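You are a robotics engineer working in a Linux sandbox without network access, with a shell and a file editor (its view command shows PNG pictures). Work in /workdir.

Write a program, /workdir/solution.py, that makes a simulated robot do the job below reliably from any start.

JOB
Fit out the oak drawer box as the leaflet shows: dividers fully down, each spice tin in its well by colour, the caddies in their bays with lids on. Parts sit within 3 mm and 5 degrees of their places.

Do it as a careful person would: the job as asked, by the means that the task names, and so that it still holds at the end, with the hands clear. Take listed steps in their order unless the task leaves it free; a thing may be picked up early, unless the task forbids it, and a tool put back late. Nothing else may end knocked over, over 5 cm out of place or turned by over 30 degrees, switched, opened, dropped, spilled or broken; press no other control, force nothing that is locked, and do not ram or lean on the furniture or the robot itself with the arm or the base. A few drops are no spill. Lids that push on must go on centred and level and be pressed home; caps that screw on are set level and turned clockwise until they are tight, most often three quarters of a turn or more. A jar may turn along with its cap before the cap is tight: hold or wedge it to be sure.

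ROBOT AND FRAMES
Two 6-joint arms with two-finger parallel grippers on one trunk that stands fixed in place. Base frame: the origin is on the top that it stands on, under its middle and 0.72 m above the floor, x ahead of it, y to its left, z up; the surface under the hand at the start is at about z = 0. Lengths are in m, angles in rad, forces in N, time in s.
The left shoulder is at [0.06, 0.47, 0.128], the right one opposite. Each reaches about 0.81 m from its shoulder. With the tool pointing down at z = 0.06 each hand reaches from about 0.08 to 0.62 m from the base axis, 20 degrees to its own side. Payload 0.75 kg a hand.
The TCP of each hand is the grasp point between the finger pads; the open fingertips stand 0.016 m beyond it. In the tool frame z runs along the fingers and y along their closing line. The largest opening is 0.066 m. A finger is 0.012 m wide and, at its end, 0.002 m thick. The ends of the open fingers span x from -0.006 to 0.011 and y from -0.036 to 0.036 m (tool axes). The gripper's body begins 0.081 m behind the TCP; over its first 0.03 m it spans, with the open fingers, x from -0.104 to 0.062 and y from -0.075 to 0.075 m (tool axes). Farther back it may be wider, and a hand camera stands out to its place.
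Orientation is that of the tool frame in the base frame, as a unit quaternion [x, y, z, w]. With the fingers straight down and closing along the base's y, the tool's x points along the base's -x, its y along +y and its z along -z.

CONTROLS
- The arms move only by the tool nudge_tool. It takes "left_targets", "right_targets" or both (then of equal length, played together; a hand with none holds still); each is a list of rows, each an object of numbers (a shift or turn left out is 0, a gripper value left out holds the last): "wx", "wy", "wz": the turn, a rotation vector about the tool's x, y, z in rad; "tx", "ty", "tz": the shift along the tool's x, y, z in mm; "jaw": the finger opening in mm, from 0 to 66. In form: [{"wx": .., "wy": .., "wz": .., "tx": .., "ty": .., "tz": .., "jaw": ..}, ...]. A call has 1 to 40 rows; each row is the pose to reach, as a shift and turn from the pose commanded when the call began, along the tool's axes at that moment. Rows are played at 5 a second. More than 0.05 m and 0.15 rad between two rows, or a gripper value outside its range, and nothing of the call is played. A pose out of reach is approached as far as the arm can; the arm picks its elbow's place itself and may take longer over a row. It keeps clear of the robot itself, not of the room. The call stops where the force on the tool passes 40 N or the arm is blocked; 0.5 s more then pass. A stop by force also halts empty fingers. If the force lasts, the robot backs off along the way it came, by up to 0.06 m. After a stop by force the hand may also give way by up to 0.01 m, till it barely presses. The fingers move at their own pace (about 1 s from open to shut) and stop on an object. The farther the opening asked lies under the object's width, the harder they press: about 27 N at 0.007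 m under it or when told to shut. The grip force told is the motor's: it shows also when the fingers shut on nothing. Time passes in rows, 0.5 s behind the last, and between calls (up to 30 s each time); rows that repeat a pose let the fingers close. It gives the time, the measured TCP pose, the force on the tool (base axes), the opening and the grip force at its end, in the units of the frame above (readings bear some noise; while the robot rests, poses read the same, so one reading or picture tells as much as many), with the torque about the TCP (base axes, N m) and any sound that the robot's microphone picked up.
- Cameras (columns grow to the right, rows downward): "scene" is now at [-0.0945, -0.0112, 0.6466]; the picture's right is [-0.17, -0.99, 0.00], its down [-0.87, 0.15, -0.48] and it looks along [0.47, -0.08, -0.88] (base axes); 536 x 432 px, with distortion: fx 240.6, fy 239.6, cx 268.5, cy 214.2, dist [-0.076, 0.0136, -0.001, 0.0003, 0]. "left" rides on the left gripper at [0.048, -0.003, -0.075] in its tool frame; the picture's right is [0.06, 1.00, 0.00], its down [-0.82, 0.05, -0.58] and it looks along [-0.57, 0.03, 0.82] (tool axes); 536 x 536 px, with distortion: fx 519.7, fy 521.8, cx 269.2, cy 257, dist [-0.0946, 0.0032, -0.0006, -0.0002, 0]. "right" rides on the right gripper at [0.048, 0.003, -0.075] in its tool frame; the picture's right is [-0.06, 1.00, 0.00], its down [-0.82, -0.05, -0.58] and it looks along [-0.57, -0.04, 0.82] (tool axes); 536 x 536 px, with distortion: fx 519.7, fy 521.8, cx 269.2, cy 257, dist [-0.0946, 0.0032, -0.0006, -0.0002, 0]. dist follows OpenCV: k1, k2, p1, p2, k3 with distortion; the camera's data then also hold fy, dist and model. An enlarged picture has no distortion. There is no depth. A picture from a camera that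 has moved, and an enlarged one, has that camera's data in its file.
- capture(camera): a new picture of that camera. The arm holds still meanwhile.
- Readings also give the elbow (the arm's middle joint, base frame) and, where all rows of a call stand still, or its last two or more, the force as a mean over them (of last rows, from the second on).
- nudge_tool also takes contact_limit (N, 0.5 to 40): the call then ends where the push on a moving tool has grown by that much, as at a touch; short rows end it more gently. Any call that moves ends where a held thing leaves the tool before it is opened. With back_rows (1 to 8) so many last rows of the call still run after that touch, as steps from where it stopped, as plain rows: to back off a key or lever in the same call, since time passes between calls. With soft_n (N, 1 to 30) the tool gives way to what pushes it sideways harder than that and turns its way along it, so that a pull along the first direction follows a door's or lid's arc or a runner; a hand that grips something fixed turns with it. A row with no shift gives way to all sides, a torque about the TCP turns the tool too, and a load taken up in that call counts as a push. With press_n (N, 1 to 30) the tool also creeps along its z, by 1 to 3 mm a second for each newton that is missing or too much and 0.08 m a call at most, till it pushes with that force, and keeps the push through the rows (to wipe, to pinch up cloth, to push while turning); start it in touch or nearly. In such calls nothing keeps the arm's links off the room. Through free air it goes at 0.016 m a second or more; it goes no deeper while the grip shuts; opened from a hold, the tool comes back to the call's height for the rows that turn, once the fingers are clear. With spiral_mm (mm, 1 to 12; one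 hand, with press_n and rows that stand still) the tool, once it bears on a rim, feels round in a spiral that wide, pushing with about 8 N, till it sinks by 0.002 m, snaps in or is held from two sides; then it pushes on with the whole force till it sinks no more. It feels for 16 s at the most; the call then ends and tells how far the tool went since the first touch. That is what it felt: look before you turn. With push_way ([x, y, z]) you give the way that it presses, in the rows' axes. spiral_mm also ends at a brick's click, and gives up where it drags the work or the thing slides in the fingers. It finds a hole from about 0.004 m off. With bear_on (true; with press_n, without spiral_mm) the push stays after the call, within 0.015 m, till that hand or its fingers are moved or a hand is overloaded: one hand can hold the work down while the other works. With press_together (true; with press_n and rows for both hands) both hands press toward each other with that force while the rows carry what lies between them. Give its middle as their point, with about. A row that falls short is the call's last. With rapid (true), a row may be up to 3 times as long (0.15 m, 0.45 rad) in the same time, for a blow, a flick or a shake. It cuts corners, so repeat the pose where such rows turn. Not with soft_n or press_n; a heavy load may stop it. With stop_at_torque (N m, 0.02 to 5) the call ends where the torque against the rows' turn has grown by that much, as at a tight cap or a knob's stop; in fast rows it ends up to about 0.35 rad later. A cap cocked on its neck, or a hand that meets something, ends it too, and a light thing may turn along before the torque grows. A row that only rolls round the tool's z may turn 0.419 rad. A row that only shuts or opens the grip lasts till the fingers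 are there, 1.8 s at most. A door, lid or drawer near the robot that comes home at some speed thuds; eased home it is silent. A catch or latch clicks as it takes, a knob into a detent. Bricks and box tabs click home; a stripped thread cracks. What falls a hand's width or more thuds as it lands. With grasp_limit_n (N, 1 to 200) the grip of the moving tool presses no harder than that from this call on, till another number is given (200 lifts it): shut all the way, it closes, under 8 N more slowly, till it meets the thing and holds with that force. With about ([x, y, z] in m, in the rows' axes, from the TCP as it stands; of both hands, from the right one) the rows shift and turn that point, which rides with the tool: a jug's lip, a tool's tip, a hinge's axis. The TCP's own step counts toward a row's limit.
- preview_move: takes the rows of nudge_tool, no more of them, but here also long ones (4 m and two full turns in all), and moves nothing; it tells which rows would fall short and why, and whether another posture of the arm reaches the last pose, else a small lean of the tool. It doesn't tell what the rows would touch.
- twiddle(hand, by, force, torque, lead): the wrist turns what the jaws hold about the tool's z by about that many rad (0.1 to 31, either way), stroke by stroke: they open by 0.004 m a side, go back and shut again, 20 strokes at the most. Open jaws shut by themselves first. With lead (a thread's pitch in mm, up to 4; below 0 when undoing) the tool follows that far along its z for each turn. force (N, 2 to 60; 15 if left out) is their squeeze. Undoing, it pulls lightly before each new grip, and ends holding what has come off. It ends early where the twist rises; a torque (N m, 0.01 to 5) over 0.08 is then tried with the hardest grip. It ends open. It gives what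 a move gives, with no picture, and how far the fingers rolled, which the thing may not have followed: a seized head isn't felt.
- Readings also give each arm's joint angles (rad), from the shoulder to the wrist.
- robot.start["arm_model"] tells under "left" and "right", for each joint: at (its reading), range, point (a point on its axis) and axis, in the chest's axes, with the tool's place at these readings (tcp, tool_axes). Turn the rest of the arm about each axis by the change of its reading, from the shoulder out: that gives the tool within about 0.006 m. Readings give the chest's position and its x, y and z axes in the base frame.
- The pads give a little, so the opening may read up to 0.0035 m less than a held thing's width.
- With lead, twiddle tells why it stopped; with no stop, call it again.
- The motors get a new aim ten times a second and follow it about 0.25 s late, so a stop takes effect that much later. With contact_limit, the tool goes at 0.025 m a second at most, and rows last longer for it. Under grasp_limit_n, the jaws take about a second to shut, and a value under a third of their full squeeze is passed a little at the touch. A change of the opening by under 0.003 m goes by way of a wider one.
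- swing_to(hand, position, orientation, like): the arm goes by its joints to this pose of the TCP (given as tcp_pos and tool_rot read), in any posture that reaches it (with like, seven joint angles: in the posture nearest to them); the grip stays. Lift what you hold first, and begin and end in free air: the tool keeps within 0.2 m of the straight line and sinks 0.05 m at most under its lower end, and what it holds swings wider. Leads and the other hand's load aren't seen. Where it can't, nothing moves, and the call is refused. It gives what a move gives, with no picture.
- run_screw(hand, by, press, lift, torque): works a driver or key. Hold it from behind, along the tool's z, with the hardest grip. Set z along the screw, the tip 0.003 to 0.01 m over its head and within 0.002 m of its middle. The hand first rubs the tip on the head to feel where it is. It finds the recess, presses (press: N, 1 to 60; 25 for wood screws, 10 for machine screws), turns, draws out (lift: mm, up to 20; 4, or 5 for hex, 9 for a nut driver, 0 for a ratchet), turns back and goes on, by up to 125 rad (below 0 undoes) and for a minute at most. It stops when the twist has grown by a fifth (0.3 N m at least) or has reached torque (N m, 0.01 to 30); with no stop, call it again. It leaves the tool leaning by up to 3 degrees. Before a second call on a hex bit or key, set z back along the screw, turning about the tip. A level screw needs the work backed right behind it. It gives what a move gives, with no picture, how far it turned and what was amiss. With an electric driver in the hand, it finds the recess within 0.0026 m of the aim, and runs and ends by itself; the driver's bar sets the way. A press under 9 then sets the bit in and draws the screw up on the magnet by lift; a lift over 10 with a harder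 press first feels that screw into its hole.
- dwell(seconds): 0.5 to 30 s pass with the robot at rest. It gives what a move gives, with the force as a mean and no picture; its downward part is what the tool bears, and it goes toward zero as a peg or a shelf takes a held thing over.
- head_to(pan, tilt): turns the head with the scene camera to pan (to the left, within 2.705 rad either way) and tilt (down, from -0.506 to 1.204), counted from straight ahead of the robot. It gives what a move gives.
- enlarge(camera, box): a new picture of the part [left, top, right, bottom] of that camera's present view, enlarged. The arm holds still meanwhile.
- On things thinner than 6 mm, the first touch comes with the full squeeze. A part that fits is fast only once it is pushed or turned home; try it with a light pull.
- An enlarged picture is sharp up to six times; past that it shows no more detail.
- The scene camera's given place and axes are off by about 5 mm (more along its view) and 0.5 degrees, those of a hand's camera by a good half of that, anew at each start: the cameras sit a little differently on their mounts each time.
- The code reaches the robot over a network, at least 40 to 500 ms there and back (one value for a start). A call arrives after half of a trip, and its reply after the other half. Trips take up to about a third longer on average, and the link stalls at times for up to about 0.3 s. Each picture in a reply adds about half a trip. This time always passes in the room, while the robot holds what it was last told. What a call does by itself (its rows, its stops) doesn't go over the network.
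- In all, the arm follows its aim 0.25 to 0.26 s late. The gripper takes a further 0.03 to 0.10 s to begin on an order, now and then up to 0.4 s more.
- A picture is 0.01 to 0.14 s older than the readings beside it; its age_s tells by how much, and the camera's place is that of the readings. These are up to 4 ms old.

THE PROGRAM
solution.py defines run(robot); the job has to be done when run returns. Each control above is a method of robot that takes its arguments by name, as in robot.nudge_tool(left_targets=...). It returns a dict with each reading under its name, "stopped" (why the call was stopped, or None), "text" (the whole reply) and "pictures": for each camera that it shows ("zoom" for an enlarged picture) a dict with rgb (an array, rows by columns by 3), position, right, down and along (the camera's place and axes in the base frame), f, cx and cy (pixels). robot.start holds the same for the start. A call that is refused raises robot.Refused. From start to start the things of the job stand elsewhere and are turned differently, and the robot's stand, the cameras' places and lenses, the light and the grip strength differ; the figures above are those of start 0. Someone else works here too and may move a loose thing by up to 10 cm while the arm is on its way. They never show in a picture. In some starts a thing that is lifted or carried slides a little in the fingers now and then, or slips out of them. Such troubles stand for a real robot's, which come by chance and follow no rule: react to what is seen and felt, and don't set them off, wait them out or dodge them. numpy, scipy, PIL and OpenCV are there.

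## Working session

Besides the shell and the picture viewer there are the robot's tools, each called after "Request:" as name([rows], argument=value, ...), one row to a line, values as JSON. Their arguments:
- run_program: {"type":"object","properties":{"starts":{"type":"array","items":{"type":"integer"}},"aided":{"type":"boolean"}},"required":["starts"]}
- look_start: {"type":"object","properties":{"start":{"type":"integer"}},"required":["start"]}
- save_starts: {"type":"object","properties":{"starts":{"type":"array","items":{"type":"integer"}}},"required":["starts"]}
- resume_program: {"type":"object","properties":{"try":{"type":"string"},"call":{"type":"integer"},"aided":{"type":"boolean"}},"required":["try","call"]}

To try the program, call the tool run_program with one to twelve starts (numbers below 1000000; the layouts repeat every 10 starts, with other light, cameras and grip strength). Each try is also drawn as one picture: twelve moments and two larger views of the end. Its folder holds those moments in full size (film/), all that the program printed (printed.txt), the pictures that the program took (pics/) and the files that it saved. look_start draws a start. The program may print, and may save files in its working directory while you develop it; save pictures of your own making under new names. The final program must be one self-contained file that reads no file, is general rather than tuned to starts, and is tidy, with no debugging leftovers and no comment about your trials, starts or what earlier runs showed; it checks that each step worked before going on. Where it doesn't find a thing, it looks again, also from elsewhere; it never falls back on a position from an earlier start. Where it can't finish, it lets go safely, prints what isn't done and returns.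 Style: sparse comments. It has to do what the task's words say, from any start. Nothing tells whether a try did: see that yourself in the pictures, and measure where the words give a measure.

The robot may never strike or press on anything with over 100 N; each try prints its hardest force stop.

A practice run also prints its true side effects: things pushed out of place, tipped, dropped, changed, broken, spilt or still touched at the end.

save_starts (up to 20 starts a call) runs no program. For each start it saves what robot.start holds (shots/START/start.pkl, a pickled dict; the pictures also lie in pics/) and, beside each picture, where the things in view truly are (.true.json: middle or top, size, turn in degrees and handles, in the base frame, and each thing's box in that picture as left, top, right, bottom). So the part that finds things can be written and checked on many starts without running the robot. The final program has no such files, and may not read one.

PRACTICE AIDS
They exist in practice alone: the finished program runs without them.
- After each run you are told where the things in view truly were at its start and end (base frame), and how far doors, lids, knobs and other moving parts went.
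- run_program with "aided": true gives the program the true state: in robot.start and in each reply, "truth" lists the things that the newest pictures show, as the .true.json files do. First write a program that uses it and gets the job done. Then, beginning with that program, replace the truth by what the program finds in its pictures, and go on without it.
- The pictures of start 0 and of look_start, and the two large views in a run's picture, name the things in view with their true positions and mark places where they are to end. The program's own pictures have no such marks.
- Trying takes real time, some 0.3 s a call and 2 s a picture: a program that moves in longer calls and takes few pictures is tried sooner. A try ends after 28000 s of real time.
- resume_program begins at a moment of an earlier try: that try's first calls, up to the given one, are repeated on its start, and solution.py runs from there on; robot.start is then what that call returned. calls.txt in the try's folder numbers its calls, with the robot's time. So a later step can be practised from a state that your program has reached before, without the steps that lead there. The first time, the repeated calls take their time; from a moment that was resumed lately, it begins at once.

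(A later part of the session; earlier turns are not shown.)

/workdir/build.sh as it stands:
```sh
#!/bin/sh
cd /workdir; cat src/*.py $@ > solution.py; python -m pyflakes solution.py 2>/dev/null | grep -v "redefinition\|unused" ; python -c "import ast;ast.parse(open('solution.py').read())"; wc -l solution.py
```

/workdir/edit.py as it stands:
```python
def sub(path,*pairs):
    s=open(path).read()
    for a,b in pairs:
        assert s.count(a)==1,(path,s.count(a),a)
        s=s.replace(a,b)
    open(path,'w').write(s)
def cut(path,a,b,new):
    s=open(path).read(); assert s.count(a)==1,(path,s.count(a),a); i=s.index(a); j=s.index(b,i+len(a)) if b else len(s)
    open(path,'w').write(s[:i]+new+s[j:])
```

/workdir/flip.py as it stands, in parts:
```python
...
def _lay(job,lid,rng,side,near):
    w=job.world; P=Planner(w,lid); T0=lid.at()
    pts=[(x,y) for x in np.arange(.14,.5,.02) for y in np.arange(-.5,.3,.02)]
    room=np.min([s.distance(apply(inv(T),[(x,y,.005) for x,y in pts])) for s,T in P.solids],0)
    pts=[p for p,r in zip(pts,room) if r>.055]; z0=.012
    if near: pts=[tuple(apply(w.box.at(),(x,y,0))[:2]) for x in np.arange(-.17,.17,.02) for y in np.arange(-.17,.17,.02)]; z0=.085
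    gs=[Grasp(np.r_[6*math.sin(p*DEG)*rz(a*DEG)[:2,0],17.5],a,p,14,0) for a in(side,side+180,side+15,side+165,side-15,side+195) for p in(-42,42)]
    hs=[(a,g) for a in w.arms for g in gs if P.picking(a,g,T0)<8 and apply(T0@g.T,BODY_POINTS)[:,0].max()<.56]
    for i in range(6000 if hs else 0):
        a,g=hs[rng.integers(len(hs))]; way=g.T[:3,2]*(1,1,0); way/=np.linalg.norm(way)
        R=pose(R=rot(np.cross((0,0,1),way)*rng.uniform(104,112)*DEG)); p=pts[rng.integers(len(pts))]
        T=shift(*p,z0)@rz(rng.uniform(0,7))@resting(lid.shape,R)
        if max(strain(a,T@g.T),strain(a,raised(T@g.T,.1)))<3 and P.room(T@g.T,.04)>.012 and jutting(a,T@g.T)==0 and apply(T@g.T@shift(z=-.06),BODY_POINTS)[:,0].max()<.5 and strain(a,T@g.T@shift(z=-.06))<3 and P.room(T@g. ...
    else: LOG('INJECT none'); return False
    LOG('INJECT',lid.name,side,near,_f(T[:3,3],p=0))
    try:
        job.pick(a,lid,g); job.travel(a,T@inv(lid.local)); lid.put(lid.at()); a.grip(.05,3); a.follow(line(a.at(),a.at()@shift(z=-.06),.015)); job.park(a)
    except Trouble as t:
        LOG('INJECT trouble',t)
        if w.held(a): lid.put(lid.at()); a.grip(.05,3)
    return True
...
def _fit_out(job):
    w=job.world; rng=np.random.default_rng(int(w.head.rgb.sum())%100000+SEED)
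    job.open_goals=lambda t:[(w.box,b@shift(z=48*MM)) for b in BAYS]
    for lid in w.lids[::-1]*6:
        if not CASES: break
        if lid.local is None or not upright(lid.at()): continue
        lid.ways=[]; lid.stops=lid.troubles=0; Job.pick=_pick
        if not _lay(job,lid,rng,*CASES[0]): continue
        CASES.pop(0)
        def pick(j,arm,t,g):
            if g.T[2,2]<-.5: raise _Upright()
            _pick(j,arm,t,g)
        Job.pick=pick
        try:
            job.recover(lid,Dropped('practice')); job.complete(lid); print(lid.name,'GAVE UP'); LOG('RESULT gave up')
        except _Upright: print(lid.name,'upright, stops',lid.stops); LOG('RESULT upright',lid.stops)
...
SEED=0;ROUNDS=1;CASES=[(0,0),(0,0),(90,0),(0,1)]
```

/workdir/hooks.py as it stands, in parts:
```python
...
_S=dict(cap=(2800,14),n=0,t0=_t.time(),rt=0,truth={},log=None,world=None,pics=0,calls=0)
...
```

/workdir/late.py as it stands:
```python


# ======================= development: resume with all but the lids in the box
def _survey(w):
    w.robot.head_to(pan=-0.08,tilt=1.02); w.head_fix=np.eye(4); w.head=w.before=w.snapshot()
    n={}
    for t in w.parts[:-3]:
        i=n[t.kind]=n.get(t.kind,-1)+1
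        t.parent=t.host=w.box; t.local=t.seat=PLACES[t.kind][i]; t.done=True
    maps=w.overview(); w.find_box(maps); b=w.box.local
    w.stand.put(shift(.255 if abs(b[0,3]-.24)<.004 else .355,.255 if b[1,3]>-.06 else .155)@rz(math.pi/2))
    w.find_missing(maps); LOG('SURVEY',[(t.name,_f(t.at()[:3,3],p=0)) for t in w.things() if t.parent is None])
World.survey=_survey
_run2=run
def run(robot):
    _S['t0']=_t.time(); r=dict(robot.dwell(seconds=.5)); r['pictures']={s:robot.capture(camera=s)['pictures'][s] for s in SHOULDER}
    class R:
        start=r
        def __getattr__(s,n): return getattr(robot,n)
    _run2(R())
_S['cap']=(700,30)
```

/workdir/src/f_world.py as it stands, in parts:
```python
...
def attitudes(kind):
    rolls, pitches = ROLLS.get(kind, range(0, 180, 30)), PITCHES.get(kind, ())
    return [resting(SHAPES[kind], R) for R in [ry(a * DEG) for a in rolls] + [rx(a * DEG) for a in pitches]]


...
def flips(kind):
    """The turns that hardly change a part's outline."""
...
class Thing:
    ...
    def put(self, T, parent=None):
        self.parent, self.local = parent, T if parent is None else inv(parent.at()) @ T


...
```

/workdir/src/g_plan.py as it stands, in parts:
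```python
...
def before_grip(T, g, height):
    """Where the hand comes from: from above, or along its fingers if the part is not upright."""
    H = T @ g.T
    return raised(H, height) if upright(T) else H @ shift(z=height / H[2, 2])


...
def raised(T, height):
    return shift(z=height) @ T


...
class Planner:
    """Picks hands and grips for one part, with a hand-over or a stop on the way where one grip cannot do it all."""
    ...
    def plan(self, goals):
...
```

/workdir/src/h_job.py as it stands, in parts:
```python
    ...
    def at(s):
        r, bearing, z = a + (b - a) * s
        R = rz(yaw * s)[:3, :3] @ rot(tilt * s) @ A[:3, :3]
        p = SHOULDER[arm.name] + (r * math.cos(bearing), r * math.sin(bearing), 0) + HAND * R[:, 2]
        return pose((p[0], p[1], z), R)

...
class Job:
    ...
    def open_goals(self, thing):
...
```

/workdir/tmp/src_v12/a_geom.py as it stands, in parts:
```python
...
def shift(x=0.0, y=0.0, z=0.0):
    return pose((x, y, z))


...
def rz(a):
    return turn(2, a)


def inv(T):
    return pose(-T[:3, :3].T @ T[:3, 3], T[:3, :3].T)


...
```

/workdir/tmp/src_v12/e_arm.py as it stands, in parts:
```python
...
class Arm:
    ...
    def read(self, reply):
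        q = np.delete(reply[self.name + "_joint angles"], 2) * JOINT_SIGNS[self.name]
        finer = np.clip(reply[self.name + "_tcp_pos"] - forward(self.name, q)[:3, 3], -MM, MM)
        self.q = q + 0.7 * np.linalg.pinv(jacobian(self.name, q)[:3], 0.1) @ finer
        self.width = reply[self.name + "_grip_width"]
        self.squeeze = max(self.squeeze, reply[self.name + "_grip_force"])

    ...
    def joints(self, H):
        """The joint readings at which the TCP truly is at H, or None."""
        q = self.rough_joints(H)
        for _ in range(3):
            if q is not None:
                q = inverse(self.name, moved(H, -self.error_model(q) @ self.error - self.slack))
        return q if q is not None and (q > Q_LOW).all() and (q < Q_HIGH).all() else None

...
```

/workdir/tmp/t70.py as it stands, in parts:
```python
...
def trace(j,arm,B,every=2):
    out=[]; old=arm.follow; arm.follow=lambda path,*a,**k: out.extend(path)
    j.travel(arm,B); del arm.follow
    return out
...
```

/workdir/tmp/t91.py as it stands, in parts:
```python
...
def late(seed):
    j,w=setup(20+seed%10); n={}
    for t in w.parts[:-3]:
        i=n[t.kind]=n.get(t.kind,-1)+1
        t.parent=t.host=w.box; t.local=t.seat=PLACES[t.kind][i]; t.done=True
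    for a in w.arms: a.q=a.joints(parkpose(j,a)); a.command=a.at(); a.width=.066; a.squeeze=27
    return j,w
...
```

```bash
cd /workdir && export OMP_NUM_THREADS=1 && ./build.sh && grep -rn "def dry" -A14 tmp/t5*.py tmp/t4*.py | head -24; cat > tmp/t92.py <<'E'
import sys; sys.argv=['x','0','0']
exec(open('/workdir/tmp/t91.py').read())
j,w=late(1); t=w.lids[0]; t.origin=t.at(); rng=np.random.default_rng(1); k=1+rng.integers(4)
T=shift(rng.uniform(.12,.52),rng.uniform(-.6,.2))@rz(rng.uniform(0,6.3))@attitudes('lid')[k]
t.put(shift(.007,.021)@T); t.ways=[[F,0] for F in flips('lid')]
P=Planner(w,t).plan(j.open_goals(t)); arm,g=P.first
for H in trace(j,arm,before_grip(t.at(),g,.075))[::3]:
    q=arm.joints(H); print(np.rint(H[:3,3]*1e3),None if q is None else q.round(2))
arm.q=arm.joints(t.at()@g.T); t.parent,t.local,t.grasp=arm,inv(g.T@g.give),g; print()
for H in trace(j,arm,raised(P.stop,.025)@g.T@g.give)[::2]:
    q=arm.joints(H); print(np.rint(H[:3,3]*1e3),None if q is None else q.round(2))
E
python tmp/t92.py
```

```text
2637 solution.py
tmp/t45.py:13:def dry(j,arm,B):
tmp/t45.py-14-    rows=[]; arm.play=lambda P,J:rows.extend(P); arm.swing=lambda T:None
tmp/t45.py-15-    A=arm.at(); j.travel(arm,B); arm.q=arm.joints(B); Q=np.array([inverse(arm.name,T) for T in [A]+rows])
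tmp/t45.py-16-    st=np.array([apart(a,b) for a,b in zip(rows,rows[1:])]).max(0)
tmp/t45.py-17-    return '' if st[0]<.05 and st[1]<.15 and np.abs(np.diff(Q,axis=0)).max()<.3 else f'!{st[1]:.2f},{np.abs(np.diff(Q,axis=0)).max():.2f}'
tmp/t45.py-18-for s in range(20+int(sys.argv[1]),30,2):
tmp/t45.py-19-  o=[]
tmp/t45.py-20-  for kind in os.environ.get('K','div div div').split():
tmp/t45.py-21-    j,w=setup(s); t={'caddy':w.caddies[rng.integers(3)],'tin':w.tins[rng.integers(5)],'div':w.dividers[rng.integers(4)]}[kind]
tmp/t45.py-22-    for x in w.parts[:w.parts.index(t)]:
tmp/t45.py-23-        if x.local is not None: x.host,x.seat=j.open_goals(x)[0]; x.put(x.place(),w.box); x.done=True
tmp/t45.py-24-    for a in w.arms: a.q=a.joints(shift(.24,SHOULDER[a.name][1],.27)@DOWN); a.command=a.at()
tmp/t45.py-25-    t.origin=t.at(); t.ways=[[F,0] for F in flips(t.kind)]; mode=rng.choice(['side']*4+['end','down']) if kind=='caddy' else 'side'
tmp/t45.py-26-    while True:
tmp/t45.py-27-        R=ry(rng.choice([-1,1])*math.pi/2); z=rng.choice([0,.018]); mode='%.0f'%(z*1e3)
--
tmp/t46.py:13:def dry(j,arm,B):
tmp/t46.py-14-    rows=[]; arm.play=lambda P,J:rows.extend(P); arm.swing=lambda T:None
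tmp/t46.py-15-    A=arm.at(); j.travel(arm,B); arm.q=arm.joints(B); Q=np.array([inverse(arm.name,T) for T in [A]+rows])
tmp/t46.py-16-    st=np.array([apart(a,b) for a,b in zip(rows,rows[1:])]).max(0)
tmp/t46.py-17-    return '' if st[0]<.05 and st[1]<.15 and np.abs(np.diff(Q,axis=0)).max()<.3 else f'!{st[1]:.2f},{np.abs(np.diff(Q,axis=0)).max():.2f}'
tmp/t46.py-18-for s in range(20+int(sys.argv[1]),30,2):
tmp/t46.py-19-  o=[]
tmp/t46.py-20-  for kind in os.environ.get('K','div div div').split():
[ 240. -470.  270.] [-0.37 -0.55  1.98  0.34  1.82 -1.85]
[ 279. -456.  247.] [-0.24 -0.55  2.06  0.33  1.55 -1.74]
[ 330. -439.  212.] [-0.04 -0.55  2.2   0.23  1.11 -1.54]
[ 369. -428.  172.] [ 0.19 -0.5   2.37 -0.13  0.66 -1.1 ]
[ 386. -424.  137.] [ 0.38 -0.4   2.51 -0.99  0.49 -0.15]
[ 387. -423.  114.] [ 0.51 -0.27  2.59 -1.51  0.64  0.47]

[ 489. -455.   45.] [ 0.23  0.2   2.37 -2.15  0.53  0.98]
[ 489. -455.   69.] [ 0.23  0.12  2.35 -2.01  0.48  0.82]
[ 489. -455.   99.] [ 0.23  0.03  2.33 -1.79  0.44  0.57]
[ 489. -455.  126.] [ 0.23 -0.04  2.29 -1.57  0.43  0.32]
[ 489. -455.  145.] [ 0.23 -0.08  2.26 -1.42  0.44  0.16]
[ 489. -445.  144.] [ 0.26 -0.07  2.22 -1.23  0.47 -0.  ]
[ 488. -432.  144.] [ 0.29 -0.06  2.17 -1.04  0.52 -0.16]
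[ 486. -415.  144.] [ 0.33 -0.04  2.11 -0.87  0.6  -0.29]
[ 481. -394.  144.] [ 0.37 -0.02  2.05 -0.72  0.69 -0.39]
[ 474. -370.  143.] [ 0.42  0.01  1.97 -0.59  0.8  -0.46]
[ 464. -342.  143.] [ 0.48  0.04  1.89 -0.47  0.91 -0.49]
[ 450. -310.  143.] [ 0.53  0.09  1.8  -0.37  1.03 -0.5 ]
[ 433. -274.  142.] [ 0.59  0.13  1.72 -0.26  1.14 -0.49]
[ 413. -236.  142.] [ 0.66  0.19  1.63 -0.16  1.24 -0.47]
[ 390. -196.  142.] [ 0.72  0.25  1.54 -0.05  1.33 -0.42]
[ 364. -154.  141.] [ 0.78  0.31  1.45  0.05  1.41 -0.37]
[ 336. -113.  141.] [ 0.84  0.37  1.36  0.16  1.46 -0.3 ]
[308. -72. 141.] [ 0.9   0.43  1.28  0.27  1.49 -0.24]
[279. -33. 140.] [ 0.96  0.5   1.2   0.38  1.51 -0.18]
[251.   2. 140.] [ 1.01  0.56  1.12  0.47  1.51 -0.12]
[225.  35. 140.] [ 1.05  0.62  1.04  0.56  1.5  -0.07]
[200.  63. 140.] [ 1.1   0.68  0.96  0.64  1.49 -0.02]
[179.  87. 139.] [1.13 0.74 0.89 0.71 1.48 0.02]
[160. 107. 139.] [1.16 0.79 0.83 0.76 1.46 0.05]
[153. 116. 132.] [1.18 0.81 0.82 0.79 1.44 0.05]
[153. 116. 109.] [ 1.18  0.82  0.88  0.79  1.39 -0.  ]
[153. 116.  82.] [ 1.18  0.84  0.92  0.8   1.34 -0.05]
[153. 116.  65.] [ 1.18  0.86  0.95  0.81  1.31 -0.08]
```

```bash
cd /workdir && cat > only.py <<'E'
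CASES[:]=[(90,0),(90,0),(90,0)]; SEED=5
_eg=edge_grasps
def edge_grasps(): return [g for g in _eg() if g.width<.02 and (abs(g.T[0,2])>.5)==(len(CASES)!=1)]
_S['cap']=(620,30)
E
./build.sh hooks.py flip.py late.py only.py
```

```text
2816 solution.py
```

Request:
resume_program(try="043_start643", call=507, aided=true)

```text
start 643: the program ran to its end; ended at 1353 s after 100 calls; force stops 0; side effects: none; picture: runs/048_start643/film.png
truly, at the start (base frame, m): oak drawer box middle [0.342, -0.032, 0.039], turned -92.0 degrees; dark grooved divider middle [0.355, 0.195, 0.026], turned -90.0 degrees; twin slot divider middle [0.355, 0.235, 0.026], turned 0.0 degrees; cross divider middle [0.355, 0.315, 0.026], turned -90.0 degrees; cross divider middle [0.355, 0.275, 0.026], turned -90.0 degrees; dark spice rack middle [0.342, -0.234, 0.011], turned -90.0 degrees; red paprika tin middle [0.477, -0.386, 0.03], turned -110.0 degrees; yellow turmeric tin middle [0.228, -0.407, 0.03], turned 118.0 degrees; green oregano tin middle [0.407, -0.343, 0.03], turned 69.0 degrees; white salt tin middle [0.385, -0.441, 0.03], turned 127.0 degrees; black pepper tin middle [0.309, -0.345, 0.03], turned -121.0 degrees; oak caddy middle [0.349, 0.391, 0.027], turned 137.0 degrees; caddy lid middle [0.466, -0.478, 0.013], turned 168.0 degrees; oak caddy middle [0.235, 0.513, 0.027], turned 178.0 degrees; caddy lid middle [0.484, -0.584, 0.013], turned 87.0 degrees; caddy lid middle [0.273, -0.505, 0.013], turned 126.0 degrees
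truly, at the end (base frame, m): oak drawer box middle [0.342, -0.032, 0.039], turned -92.0 degrees; dark grooved divider middle [0.315, -0.098, 0.03], turned -92.0 degrees; twin slot divider middle [0.341, 0.001, 0.03], turned -92.0 degrees; cross divider middle [0.317, -0.031, 0.03], turned -92.0 degrees; cross divider middle [0.32, 0.035, 0.03], turned -92.0 degrees; dark spice rack middle [0.314, -0.131, 0.021], turned -92.0 degrees; red paprika tin middle [0.223, -0.129, 0.04], turned -96.0 degrees; yellow turmeric tin middle [0.268, -0.13, 0.04], turned -125.0 degrees; green oregano tin middle [0.314, -0.131, 0.04], turned -172.0 degrees; white salt tin middle [0.36, -0.133, 0.04], turned -100.0 degrees; black pepper tin middle [0.406, -0.134, 0.04], turned -180.0 degrees; oak caddy middle [0.39, -0.001, 0.037], turned 88.0 degrees; caddy lid middle [0.466, -0.478, 0.013], turned 168.0 degrees; oak caddy middle [0.389, -0.068, 0.037], turned -92.0 degrees; caddy lid middle [0.484, -0.584, 0.013], turned 87.0 degrees; oak caddy middle [0.394, 0.067, 0.037], turned 88.0 degrees
lid 3 upright, stops 0
lid 2 upright, stops 0
lid 1 upright, stops 0
Not done: lid 1, lid 2, lid 3
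real 294 robot 1346 pics 57 calls 97
```

```bash
cd /workdir; sed -n '/INJECT/,$p' runs/048_start643/log.txt | grep -v "  fit \|SEARCH lid . 2 " | cut -c1-150
```

```text
  39 INJECT lid 3 90 0 (445 -371 63)
  42     r MOVE 20 err (0.9 -0.7 0.7)(-0.1 0.3 0.1) q (-1 4 -6 -3 6 -3) F (3 -0 1) w65.5
  44     r move 4 err (1.3 -1.0 -0.5)(0.0 -0.0 -0.1) q (-4 4 -5 -1 -0 -2) F (0 -0 1) w35.9
  45     r move 4 err (0.7 -0.5 -0.4)(-0.2 0.0 -0.2) q (-1 4 -3 -1 1 3) F (1 0 -0) w35.9
  46     r grip 2.0 -> 13.3  28N
  47 STOPPED stopped in row 34 (right hand): the held thing left the tool; the commanded pose is now the measured one
  47 INJECT trouble stopped in row 34 (right hand): the held thing left the tool
  48     r grip 50.0 -> 49.9  0N
  48 TROUBLE lid 3 Dropped('practice') ['(239 470 270)', '(465 -338 149)']
  49     r move 31 err (-1.1 -4.0 2.6)(1.2 -1.6 -0.1) q (-55 -10 4 27 5 -51) F (-1 0 -2) w49.9
  50     r grip 66.0 -> 65.9  0N
  57   SEARCH lid 3 6 (518 -456 17) q0.39
  57   WAYS lid 3 [189, 151] turned 4
  57 REFRESH (518.5 -455.9 0.0)(0.0 0.0 19.6) missing [] 
  57 PLAN lid 3 R(0,0,13|-0)   cost 0.7 2.2s real 172 robot 1250
  57 RESULT upright 0
  57 INJECT lid 2 90 0 (464 -249 62)
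  60     r MOVE 17 err (1.0 -0.1 7.6)(0.6 -1.1 -0.1) q (-2 -18 -4 3 -1 -2) F (-1 -2 1) w65.9
  61 INJECT trouble it is not where it was
  61 TROUBLE lid 2 Dropped('practice') ['(239 471 269)', '(473 -455 119)']
  62     r move 17 err (0.2 0.2 1.0)(-0.2 -0.2 0.1) q (4 -1 -4 -2 0 1) F (0 0 -1) w65.9
  83   SEARCH lid 2 6 (473 -473 13) q0.42
  83   WAYS lid 2 [308, 137] turned 0
  83 REFRESH (473.1 -473.0 0.0)(0.0 0.0 169.2) missing [] 
  83 PLAN lid 2 R(1,0,14|-10)   cost 0.5 2.1s real 250 robot 1275
  83 RESULT upright 0
  83 INJECT lid 1 90 0 (259 -388 62)
  87     r MOVE 55 err (0.3 -0.4 -1.1)(-0.2 0.0 0.0) q (0 3 -0 1 -4 -3) F (0 -0 -1) w65.9
  88 INJECT trouble something near it has moved
  88 TROUBLE lid 1 Dropped('practice') ['(240 472 268)', '(474 -555 110)']
  90     r move 55 err (1.5 -0.9 -0.3)(-0.1 -0.2 0.1) q (-1 4 -1 -2 -5 -4) F (1 -1 1) w65.9
  97   SEARCH lid 1 6 (492 -579 13) q0.53
  97   WAYS lid 1 [388, 290] turned 0
  97 REFRESH (492.3 -579.1 0.0)(0.0 -0.0 87.5) missing [] 
  97 PLAN lid 1 R(0,0,13|-0)   cost 0.5 2.2s real 294 robot 1346
  97 RESULT upright 0
```

View /workdir/runs/048_start643/film.png

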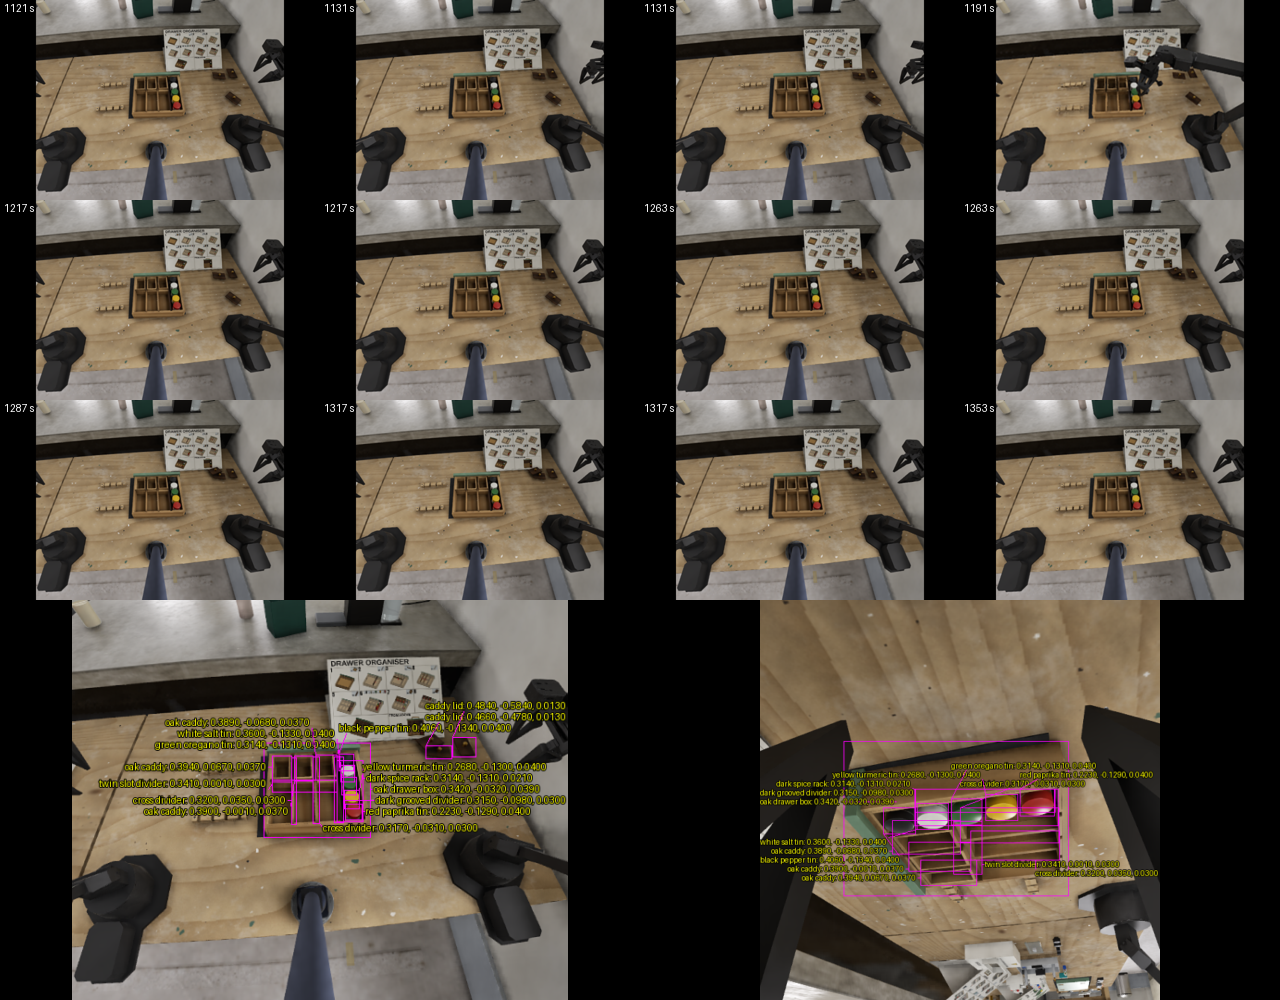

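```bash
cd /workdir && sed -n '/INJECT/,$p' runs/048_start643/log.txt | sed -n 8,34p | cut -c1-200
```

```text
  47 INJECT trouble stopped in row 34 (right hand): the held thing left the tool
  48     r grip 50.0 -> 49.9  0N
  48 TROUBLE lid 3 Dropped('practice') ['(239 470 270)', '(465 -338 149)']
  49     r move 31 err (-1.1 -4.0 2.6)(1.2 -1.6 -0.1) q (-55 -10 4 27 5 -51) F (-1 0 -2) w49.9
  50     r grip 66.0 -> 65.9  0N
  54    fit 13 box(0.1 -0.0)(0.0)[584:97 q71] 0.5s
  55    fit 14 lid 3(2.4 -2.8 0.1)(0.0 0.0 3.0)[84:65 q45] 0.0s
  57   SEARCH lid 3 6 (518 -456 17) q0.39
  57    fit 15 lid 3(0.0 0.0 -0.0)(0.0 -0.0 0.0)[96:96 109:44 q48] 0.0s
  57    fit 16 lid 3(0.1 -0.1 -0.1)(-0.2 -0.1 -0.0)[96:97 110:47 q49] left(-1.1 -0.2 0.6)(0.1 -0.0 0.1) lid 2(-0.4 -0.1 0.2)(0.0 0.0 0.0)[83:96 89:82 q61] lid 1(-0.1 0.1 -0.1)(0.0 0.0 0.1)[86:98 105:9
  57    fit 17 lid 3(0.1 0.0 -0.3)(-0.1 0.1 0.1)[73:99 85:58 q54] left(-1.2 -0.2 0.5)(0.1 -0.0 0.1) lid 2(-0.4 -0.1 0.2)(0.0 0.0 0.0)[83:96 95:86 q61] lid 1(-0.1 0.1 -0.1)(0.0 0.0 0.1)[86:98 105:92 q7
  57   WAYS lid 3 [189, 151] turned 4
  57 REFRESH (518.5 -455.9 0.0)(0.0 0.0 19.6) missing [] 
  57 PLAN lid 3 R(0,0,13|-0)   cost 0.7 2.2s real 172 robot 1250
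  57 RESULT upright 0
  57 INJECT lid 2 90 0 (464 -249 62)
  60     r MOVE 17 err (1.0 -0.1 7.6)(0.6 -1.1 -0.1) q (-2 -18 -4 3 -1 -2) F (-1 -2 1) w65.9
  61    fit 18 lid 2(0.0 0.2 0.1)(0.0 0.0 -0.0)[105:67 q30] right(0.3 -0.0 -0.7)(0.0 -0.0 0.1) lid 3(-0.3 -0.4 0.0)(-0.0 -0.0 -0.3)[99:35 q17] lid 1(0.2 0.3 -0.0)(0.0 0.0 0.1)[63:98 q75] 0.3s
  61 INJECT trouble it is not where it was
  61 TROUBLE lid 2 Dropped('practice') ['(239 471 269)', '(473 -455 119)']
  62     r move 17 err (0.2 0.2 1.0)(-0.2 -0.2 0.1) q (4 -1 -4 -2 0 1) F (0 0 -1) w65.9
  66    fit 19 box(-0.0 0.0)(-0.0)[578:97 q71] 0.5s
  67    fit 20 lid 2(-1.4 -1.4 0.0)(0.0 0.0 0.2)[89:55 q40] 0.0s
  68    fit 21 lid 2(5.5 1.7 0.1)(0.0 0.0 -6.7)[96:57 q36] 0.0s
  69    fit 22 lid 2(5.9 -4.1 0.2)(0.0 0.0 4.6)[98:59 q36] 0.0s
  70    fit 23 lid 2(1.1 -0.2 -0.0)(0.0 0.0 1.9)[91:60 q43] 0.1s
  71    fit 24 lid 2(2.0 0.9 -0.0)(0.0 0.0 -4.4)[100:44 q34] 0.1s
```

```bash
cd /workdir && python - <<'E'
from edit import sub
sub('flip.py',("np.arange(.14,.5,.02) for y in np.arange(-.5,.3,.02)","np.arange(.26,.37,.02) for y in np.arange(-.42,-.26,.02)"),("w.lids[::-1]*6","w.lids[2:]*6"))
sub('only.py',("SEED=5","SEED=6"),("(620,30)","(560,30)"))
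E
./build.sh hooks.py flip.py late.py only.py
```

```text
2816 solution.py
```

Request:
resume_program(try="043_start643", call=507, aided=true)

```text
start 643: the program ran to its end; ended at 1682 s after 237 calls; force stops 0; side effects: none; picture: runs/049_start643/film.png
truly, at the start (base frame, m): oak drawer box middle [0.342, -0.032, 0.039], turned -92.0 degrees; dark grooved divider middle [0.355, 0.195, 0.026], turned -90.0 degrees; twin slot divider middle [0.355, 0.235, 0.026], turned 0.0 degrees; cross divider middle [0.355, 0.315, 0.026], turned -90.0 degrees; cross divider middle [0.355, 0.275, 0.026], turned -90.0 degrees; dark spice rack middle [0.342, -0.234, 0.011], turned -90.0 degrees; red paprika tin middle [0.477, -0.386, 0.03], turned -110.0 degrees; yellow turmeric tin middle [0.228, -0.407, 0.03], turned 118.0 degrees; green oregano tin middle [0.407, -0.343, 0.03], turned 69.0 degrees; white salt tin middle [0.385, -0.441, 0.03], turned 127.0 degrees; black pepper tin middle [0.309, -0.345, 0.03], turned -121.0 degrees; oak caddy middle [0.349, 0.391, 0.027], turned 137.0 degrees; caddy lid middle [0.466, -0.478, 0.013], turned 168.0 degrees; oak caddy middle [0.235, 0.513, 0.027], turned 178.0 degrees; caddy lid middle [0.484, -0.584, 0.013], turned 87.0 degrees; caddy lid middle [0.273, -0.505, 0.013], turned 126.0 degrees
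truly, at the end (base frame, m): oak drawer box middle [0.342, -0.032, 0.039], turned -92.0 degrees; dark grooved divider middle [0.315, -0.098, 0.03], turned -92.0 degrees; twin slot divider middle [0.341, 0.001, 0.03], turned -92.0 degrees; cross divider middle [0.317, -0.031, 0.03], turned -92.0 degrees; cross divider middle [0.32, 0.035, 0.03], turned -92.0 degrees; dark spice rack middle [0.314, -0.131, 0.021], turned -92.0 degrees; red paprika tin middle [0.223, -0.129, 0.04], turned -96.0 degrees; yellow turmeric tin middle [0.268, -0.13, 0.04], turned -125.0 degrees; green oregano tin middle [0.314, -0.131, 0.04], turned -172.0 degrees; white salt tin middle [0.36, -0.133, 0.04], turned -100.0 degrees; black pepper tin middle [0.406, -0.134, 0.04], turned -180.0 degrees; oak caddy middle [0.39, -0.001, 0.037], turned 88.0 degrees; caddy lid middle [0.466, -0.478, 0.013], turned 168.0 degrees; oak caddy middle [0.389, -0.068, 0.037], turned -92.0 degrees; caddy lid middle [0.484, -0.584, 0.013], turned 87.0 degrees; oak caddy middle [0.394, 0.067, 0.037], turned 88.0 degrees
lid 3 upright, stops 0
lid 3: no way to grip it
lid 3: it was put down askew
lid 3 upright, stops 1
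lid 3: no way to grip it
lid 3: it was put down askew
lid 3 upright, stops 1
Not done: lid 1, lid 2, lid 3
real 497 robot 1674 pics 131 calls 234
```

```bash
cd /workdir; sed -n '/INJECT/,$p' runs/049_start643/log.txt | grep -v "  fit \|SEARCH lid . 2 " | cut -c1-150
```

```text
  39 INJECT lid 3 90 0 (317 -412 63)
  42     r MOVE 20 err (0.1 -0.6 1.0)(-0.1 0.1 0.1) q (-0 -1 -2 -3 4 -1) F (1 -0 0) w65.9
  44     r move 4 err (1.2 -0.8 -0.6)(0.2 0.1 0.1) q (-3 5 -5 -1 1 -7) F (1 -0 -0) w35.9
  45     r move 4 err (0.4 -0.3 -0.4)(-0.1 0.1 0.1) q (0 3 -2 -2 0 1) F (0 -0 1) w35.9
  46     r grip 2.0 -> 13.3  28N
  49     r MOVE 50 err (1.3 0.1 -0.3)(-0.1 0.1 0.1) q (-1 4 -5 -3 2 -3) F (1 0 -2) w13.3
  50     r grip 50.0 -> 50.3  0N
  51     r move 4 err (-0.5 -0.3 -0.3)(-0.0 0.1 -0.1) q (-0 0 2 1 0 -0) F (-1 -1 -1) w50.3
  53     r move 46 err (1.4 -0.3 -1.0)(-0.0 0.0 -0.1) q (2 4 1 -1 -6 1) F (1 1 -1) w50.3
  54     r grip 66.0 -> 65.9  0N
  54 TROUBLE lid 3 Dropped('practice') ['(239 470 270)', '(241 -470 269)']
  61   SEARCH lid 3 6 (286 -454 14) q0.52
  61   WAYS lid 3 [421, 233] turned 0
  61 REFRESH (286.5 -454.8 0.0)(0.0 -0.0 160.8) missing [] 
  61 PLAN lid 3 R(0,0,13|-0)   cost 0.5 2.1s real 111 robot 1263
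  61 RESULT upright 0
  61 INJECT lid 3 90 0 (342 -368 57)
  65     r MOVE 43 err (0.4 -0.8 -0.0)(0.1 0.1 0.0) q (-2 5 -4 -1 3 -2) F (1 -2 -0) w65.9
  67     r move 4 err (0.1 2.5 1.0)(0.1 -0.0 0.1) q (9 -7 3 4 -1 7) F (-1 2 -1) w35.9
  68     r move 1 err (-1.5 2.7 0.0)(0.4 0.3 0.2) q (5 -1 4 1 4 3) F (1 -1 -1) w35.9
  69     r move 1 err (-0.9 1.5 -0.8)(0.0 0.1 0.1) q (4 -0 5 2 -3 -1) F (-0 0 -1) w35.9
  70     r move 4 err (-0.2 -0.0 0.0)(-0.1 0.0 0.0) q (0 -1 0 -1 -0 1) F (2 0 -0) w35.9
  71     r grip 2.0 -> 12.9  28N
  74     r MOVE 62 err (-0.7 0.9 0.4)(-0.2 -0.0 0.3) q (4 -5 1 -3 -2 3) F (-3 1 -0) w12.9
  75     r grip 50.0 -> 49.9  0N
  76     r move 5 err (1.1 0.8 0.4)(0.0 -0.1 0.0) q (4 0 -2 3 -0 2) F (0 0 1) w49.9
  77     r move 15 err (0.6 -0.7 1.3)(0.0 0.0 -0.1) q (-3 4 -6 1 4 -1) F (1 -0 1) w49.9
  78     r grip 66.0 -> 65.9  0N
  78 TROUBLE lid 3 Dropped('practice') ['(239 470 269)', '(241 -471 271)']
  99   SEARCH lid 3 6 (331 -415 14) q0.54
  99   WAYS lid 3 [431, 284] turned 0
  99 REFRESH (323.6 -414.5 24.4)(2.3 145.5 -0.4) missing [] 
  99 PLAN STROKE right (323 -447 24) (14 -7 -10) 0.001
 101     r MOVE 23 err (0.6 0.3 0.9)(-0.1 -0.1 0.3) q (2 -1 -2 -2 1 -1) F (-1 -1 -1) w0.0
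 102     r move 15 err (0.8 -1.1 1.8)(-0.2 -0.1 0.1) q (-2 -4 -3 -5 5 -0) F (0 -2 7) w0.0
 103     r move 25 err (0.2 0.2 -0.6)(-0.0 0.2 0.2) q (3 2 0 -1 -0 -1) F (0 -1 0) w0.0
 104     r grip 66.0 -> 65.5  0N
 104 TROUBLE lid 3 Stuck('no way to grip it') ['(238 471 271)', '(241 -469 269)']
 125   SEARCH lid 3 6 (338 -419 13) q0.50
 125   WAYS lid 3 [283, 239] turned 0
 125 REFRESH (337.3 -424.0 25.4)(-158.1 12.0 -2.6) missing [] 
 125 PLAN lid 3 R(-0,-29,7|0)  STOP(96 -73 27) cost 2.6 7.4s real 260 robot 1380
 128     r MOVE 35 err (0.2 0.2 0.3)(-0.1 0.1 -0.1) q (-0 2 -4 0 4 -1) F (-0 0 -0) w65.5
 130   WAYS lid 3 [431, 390] turned 1
 131     r move 4 err (-0.6 0.7 1.4)(0.0 -0.1 0.1) q (3 -4 1 -0 2 1) F (1 0 0) w32.8
 132     r move 7 err (-0.9 0.1 1.6)(-0.0 0.1 -0.0) q (1 -4 1 2 5 -2) F (2 2 -1) w32.8
 133     r grip 0.0 -> 12.5  28N
 136     r MOVE 40 err (-0.7 -0.6 -0.1)(-0.1 0.2 0.1) q (-1 0 1 0 5 -0) F (-1 -2 -0) w9.7
 139   MEAS 
 140     r move 7 err (-1.3 0.1 1.0)(0.1 0.1 0.3) q (2 -2 -0 -1 3 1) F (-2 -1 2) w9.7
 142     r grip 32.4 -> 32.0  0N
 143     r move 5 err (-0.4 0.6 -0.6)(0.1 0.0 -0.1) q (2 2 1 7 -4 -5) F (-1 1 -1) w32.0
 144     r move 28 err (-0.1 0.8 -1.5)(-0.3 0.2 0.1) q (10 -1 4 -5 -4 6) F (0 0 -0) w32.0
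 145     r grip 66.0 -> 65.9  0N
 145 TROUBLE lid 3 Lost('it was put down askew') ['(239 471 271)', '(240 -469 269)']
 153   SEARCH lid 3 6 (97 -77 14) q0.44
 153   WAYS lid 3 [255, 128] turned 1
 153 REFRESH (97.1 -77.3 0.0)(0.0 -0.0 29.9) missing [] 
 153 PLAN lid 3 R(0,0,13|-0)   cost 0.5 2.8s real 315 robot 1480
 153 RESULT upright 1
 153 INJECT lid 3 90 0 (347 -370 57)
 156     r MOVE 35 err (0.6 0.0 -1.2)(-0.0 -0.0 -0.1) q (-1 3 1 3 -3 -5) F (-1 1 -1) w65.9
 158     r move 4 err (-0.3 0.7 0.4)(0.1 -0.4 -0.0) q (5 -2 -0 -3 -8 4) F (1 2 0) w35.9
 159     r move 4 err (0.7 1.7 1.2)(0.3 0.1 -0.1) q (-1 1 -4 5 1 -2) F (1 1 -0) w35.9
 160     r move 1 err (-0.1 0.5 0.4)(-0.3 0.2 -0.2) q (1 -0 -4 -10 1 17) F (-1 -1 -1) w35.9
 161     r grip 2.0 -> 13.7  28N
 164     r MOVE 39 err (1.0 0.9 1.3)(0.1 0.0 -0.2) q (-3 -2 -7 2 3 -6) F (1 1 -1) w13.7
 165     r grip 50.0 -> 50.3  0N
 166     r move 4 err (-1.3 -0.9 0.4)(-0.1 -0.2 0.3) q (5 -4 9 -3 -1 5) F (-0 -2 -2) w50.3
 167     r move 38 err (0.4 -0.1 0.7)(-0.1 0.0 0.2) q (3 2 -4 -2 2 0) F (0 1 1) w50.3
 168     r grip 66.0 -> 65.9  0N
 168 TROUBLE lid 3 Dropped('practice') ['(239 471 271)', '(240 -470 271)']
 176   SEARCH lid 3 6 (319 -333 22) q0.42
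 176   WAYS lid 3 [443, 420] turned 180
 176 REFRESH (319.0 -333.8 25.5)(45.8 -173.9 0.1) missing [] 
 176 PLAN STROKE right (303 -343 26) (-10 -5 -15) 0.001
 178     r MOVE 19 err (0.8 -0.1 0.5)(-0.1 -0.3 0.1) q (1 -2 -0 -5 -2 2) F (0 0 -1) w0.0
 179     r move 15 err (4.7 2.0 7.7)(0.6 -1.2 -0.0) q (-1 -19 -12 -0 8 -1) F (-4 -3 21) w0.0
 180     r move 21 err (-0.3 0.7 1.5)(-0.1 0.2 -0.1) q (6 1 -6 -2 6 10) F (0 -1 0) w0.0
 181     r grip 66.0 -> 65.9  0N
 181 TROUBLE lid 3 Stuck('no way to grip it') ['(239 471 271)', '(240 -469 271)']
 205   SEARCH lid 3 6 (320 -333 14) q0.57
 205   WAYS lid 3 [605, 439] turned 0
 205 REFRESH (314.3 -336.7 24.4)(-36.6 141.4 11.3) missing [] 
 205 PLAN lid 3 R(-13,0,7|0)  STOP(321 -269 16) cost 2.0 8.0s real 436 robot 1571
 209     r MOVE 39 err (-0.2 -0.5 0.4)(0.2 -0.0 0.1) q (-1 -3 3 1 -2 -4) F (-1 -1 0) w65.9
 211   WAYS lid 3 [806, 538] turned 1
 212     r move 4 err (-1.0 0.0 0.9)(0.0 -0.1 -0.1) q (1 -5 5 1 -1 2) F (-0 0 0) w32.0
 213     r move 6 err (-0.0 0.0 0.9)(0.1 -0.1 0.2) q (1 -3 1 -2 0 -3) F (0 -1 -1) w32.0
 214     r grip 0.0 -> 11.7  28N
 217     r MOVE 39 err (-0.2 -0.2 -1.9)(-0.1 0.6 -0.1) q (-0 7 -2 -3 1 6) F (1 1 -3) w9.7
 220   MEAS 
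 221     r move 6 err (0.6 0.2 2.1)(0.2 -0.4 0.3) q (-1 -5 -2 -2 5 -2) F (-0 -0 1) w9.7
 223     r grip 32.4 -> 32.0  0N
 224     r move 5 err (-1.0 -0.1 0.7)(0.2 0.2 -0.1) q (-2 -3 3 2 4 1) F (-0 0 -1) w32.0
 225     r move 23 err (-1.0 -0.4 0.4)(-0.1 0.0 -0.1) q (-3 -3 0 -1 3 -0) F (-1 1 -2) w32.0
 226     r grip 66.0 -> 65.9  0N
 226 TROUBLE lid 3 Lost('it was put down askew') ['(239 471 272)', '(239 -470 271)']
 234   SEARCH lid 3 6 (321 -271 13) q0.48
 234   WAYS lid 3 [429, 326] turned 0
 234 REFRESH (321.3 -271.4 0.0)(-0.0 0.0 90.8) missing [] 
 234 PLAN lid 3 R(0,0,13|-0)   cost 0.5 2.6s real 497 robot 1674
 234 RESULT upright 1
```

```bash
cd /workdir && cat build.sh && ./build.sh && wc -l solution.py && awk 'length>120' solution.py | head && python -m py_compile solution.py && cp solution.py tmp/solution_v13.py && rm -rf tmp/src_v13 && cp -r src tmp/src_v13 && grep -n "truth\|open(\|imwrite\|pickle\|DEBUG" solution.py | head; diff <(cat tmp/solution_v12.py) solution.py | wc -l
```

```text
#!/bin/sh
cd /workdir; cat src/*.py $@ > solution.py; python -m pyflakes solution.py 2>/dev/null | grep -v "redefinition\|unused" ; python -c "import ast;ast.parse(open('solution.py').read())"; wc -l solution.py
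2637 solution.py
2637 solution.py
130
```

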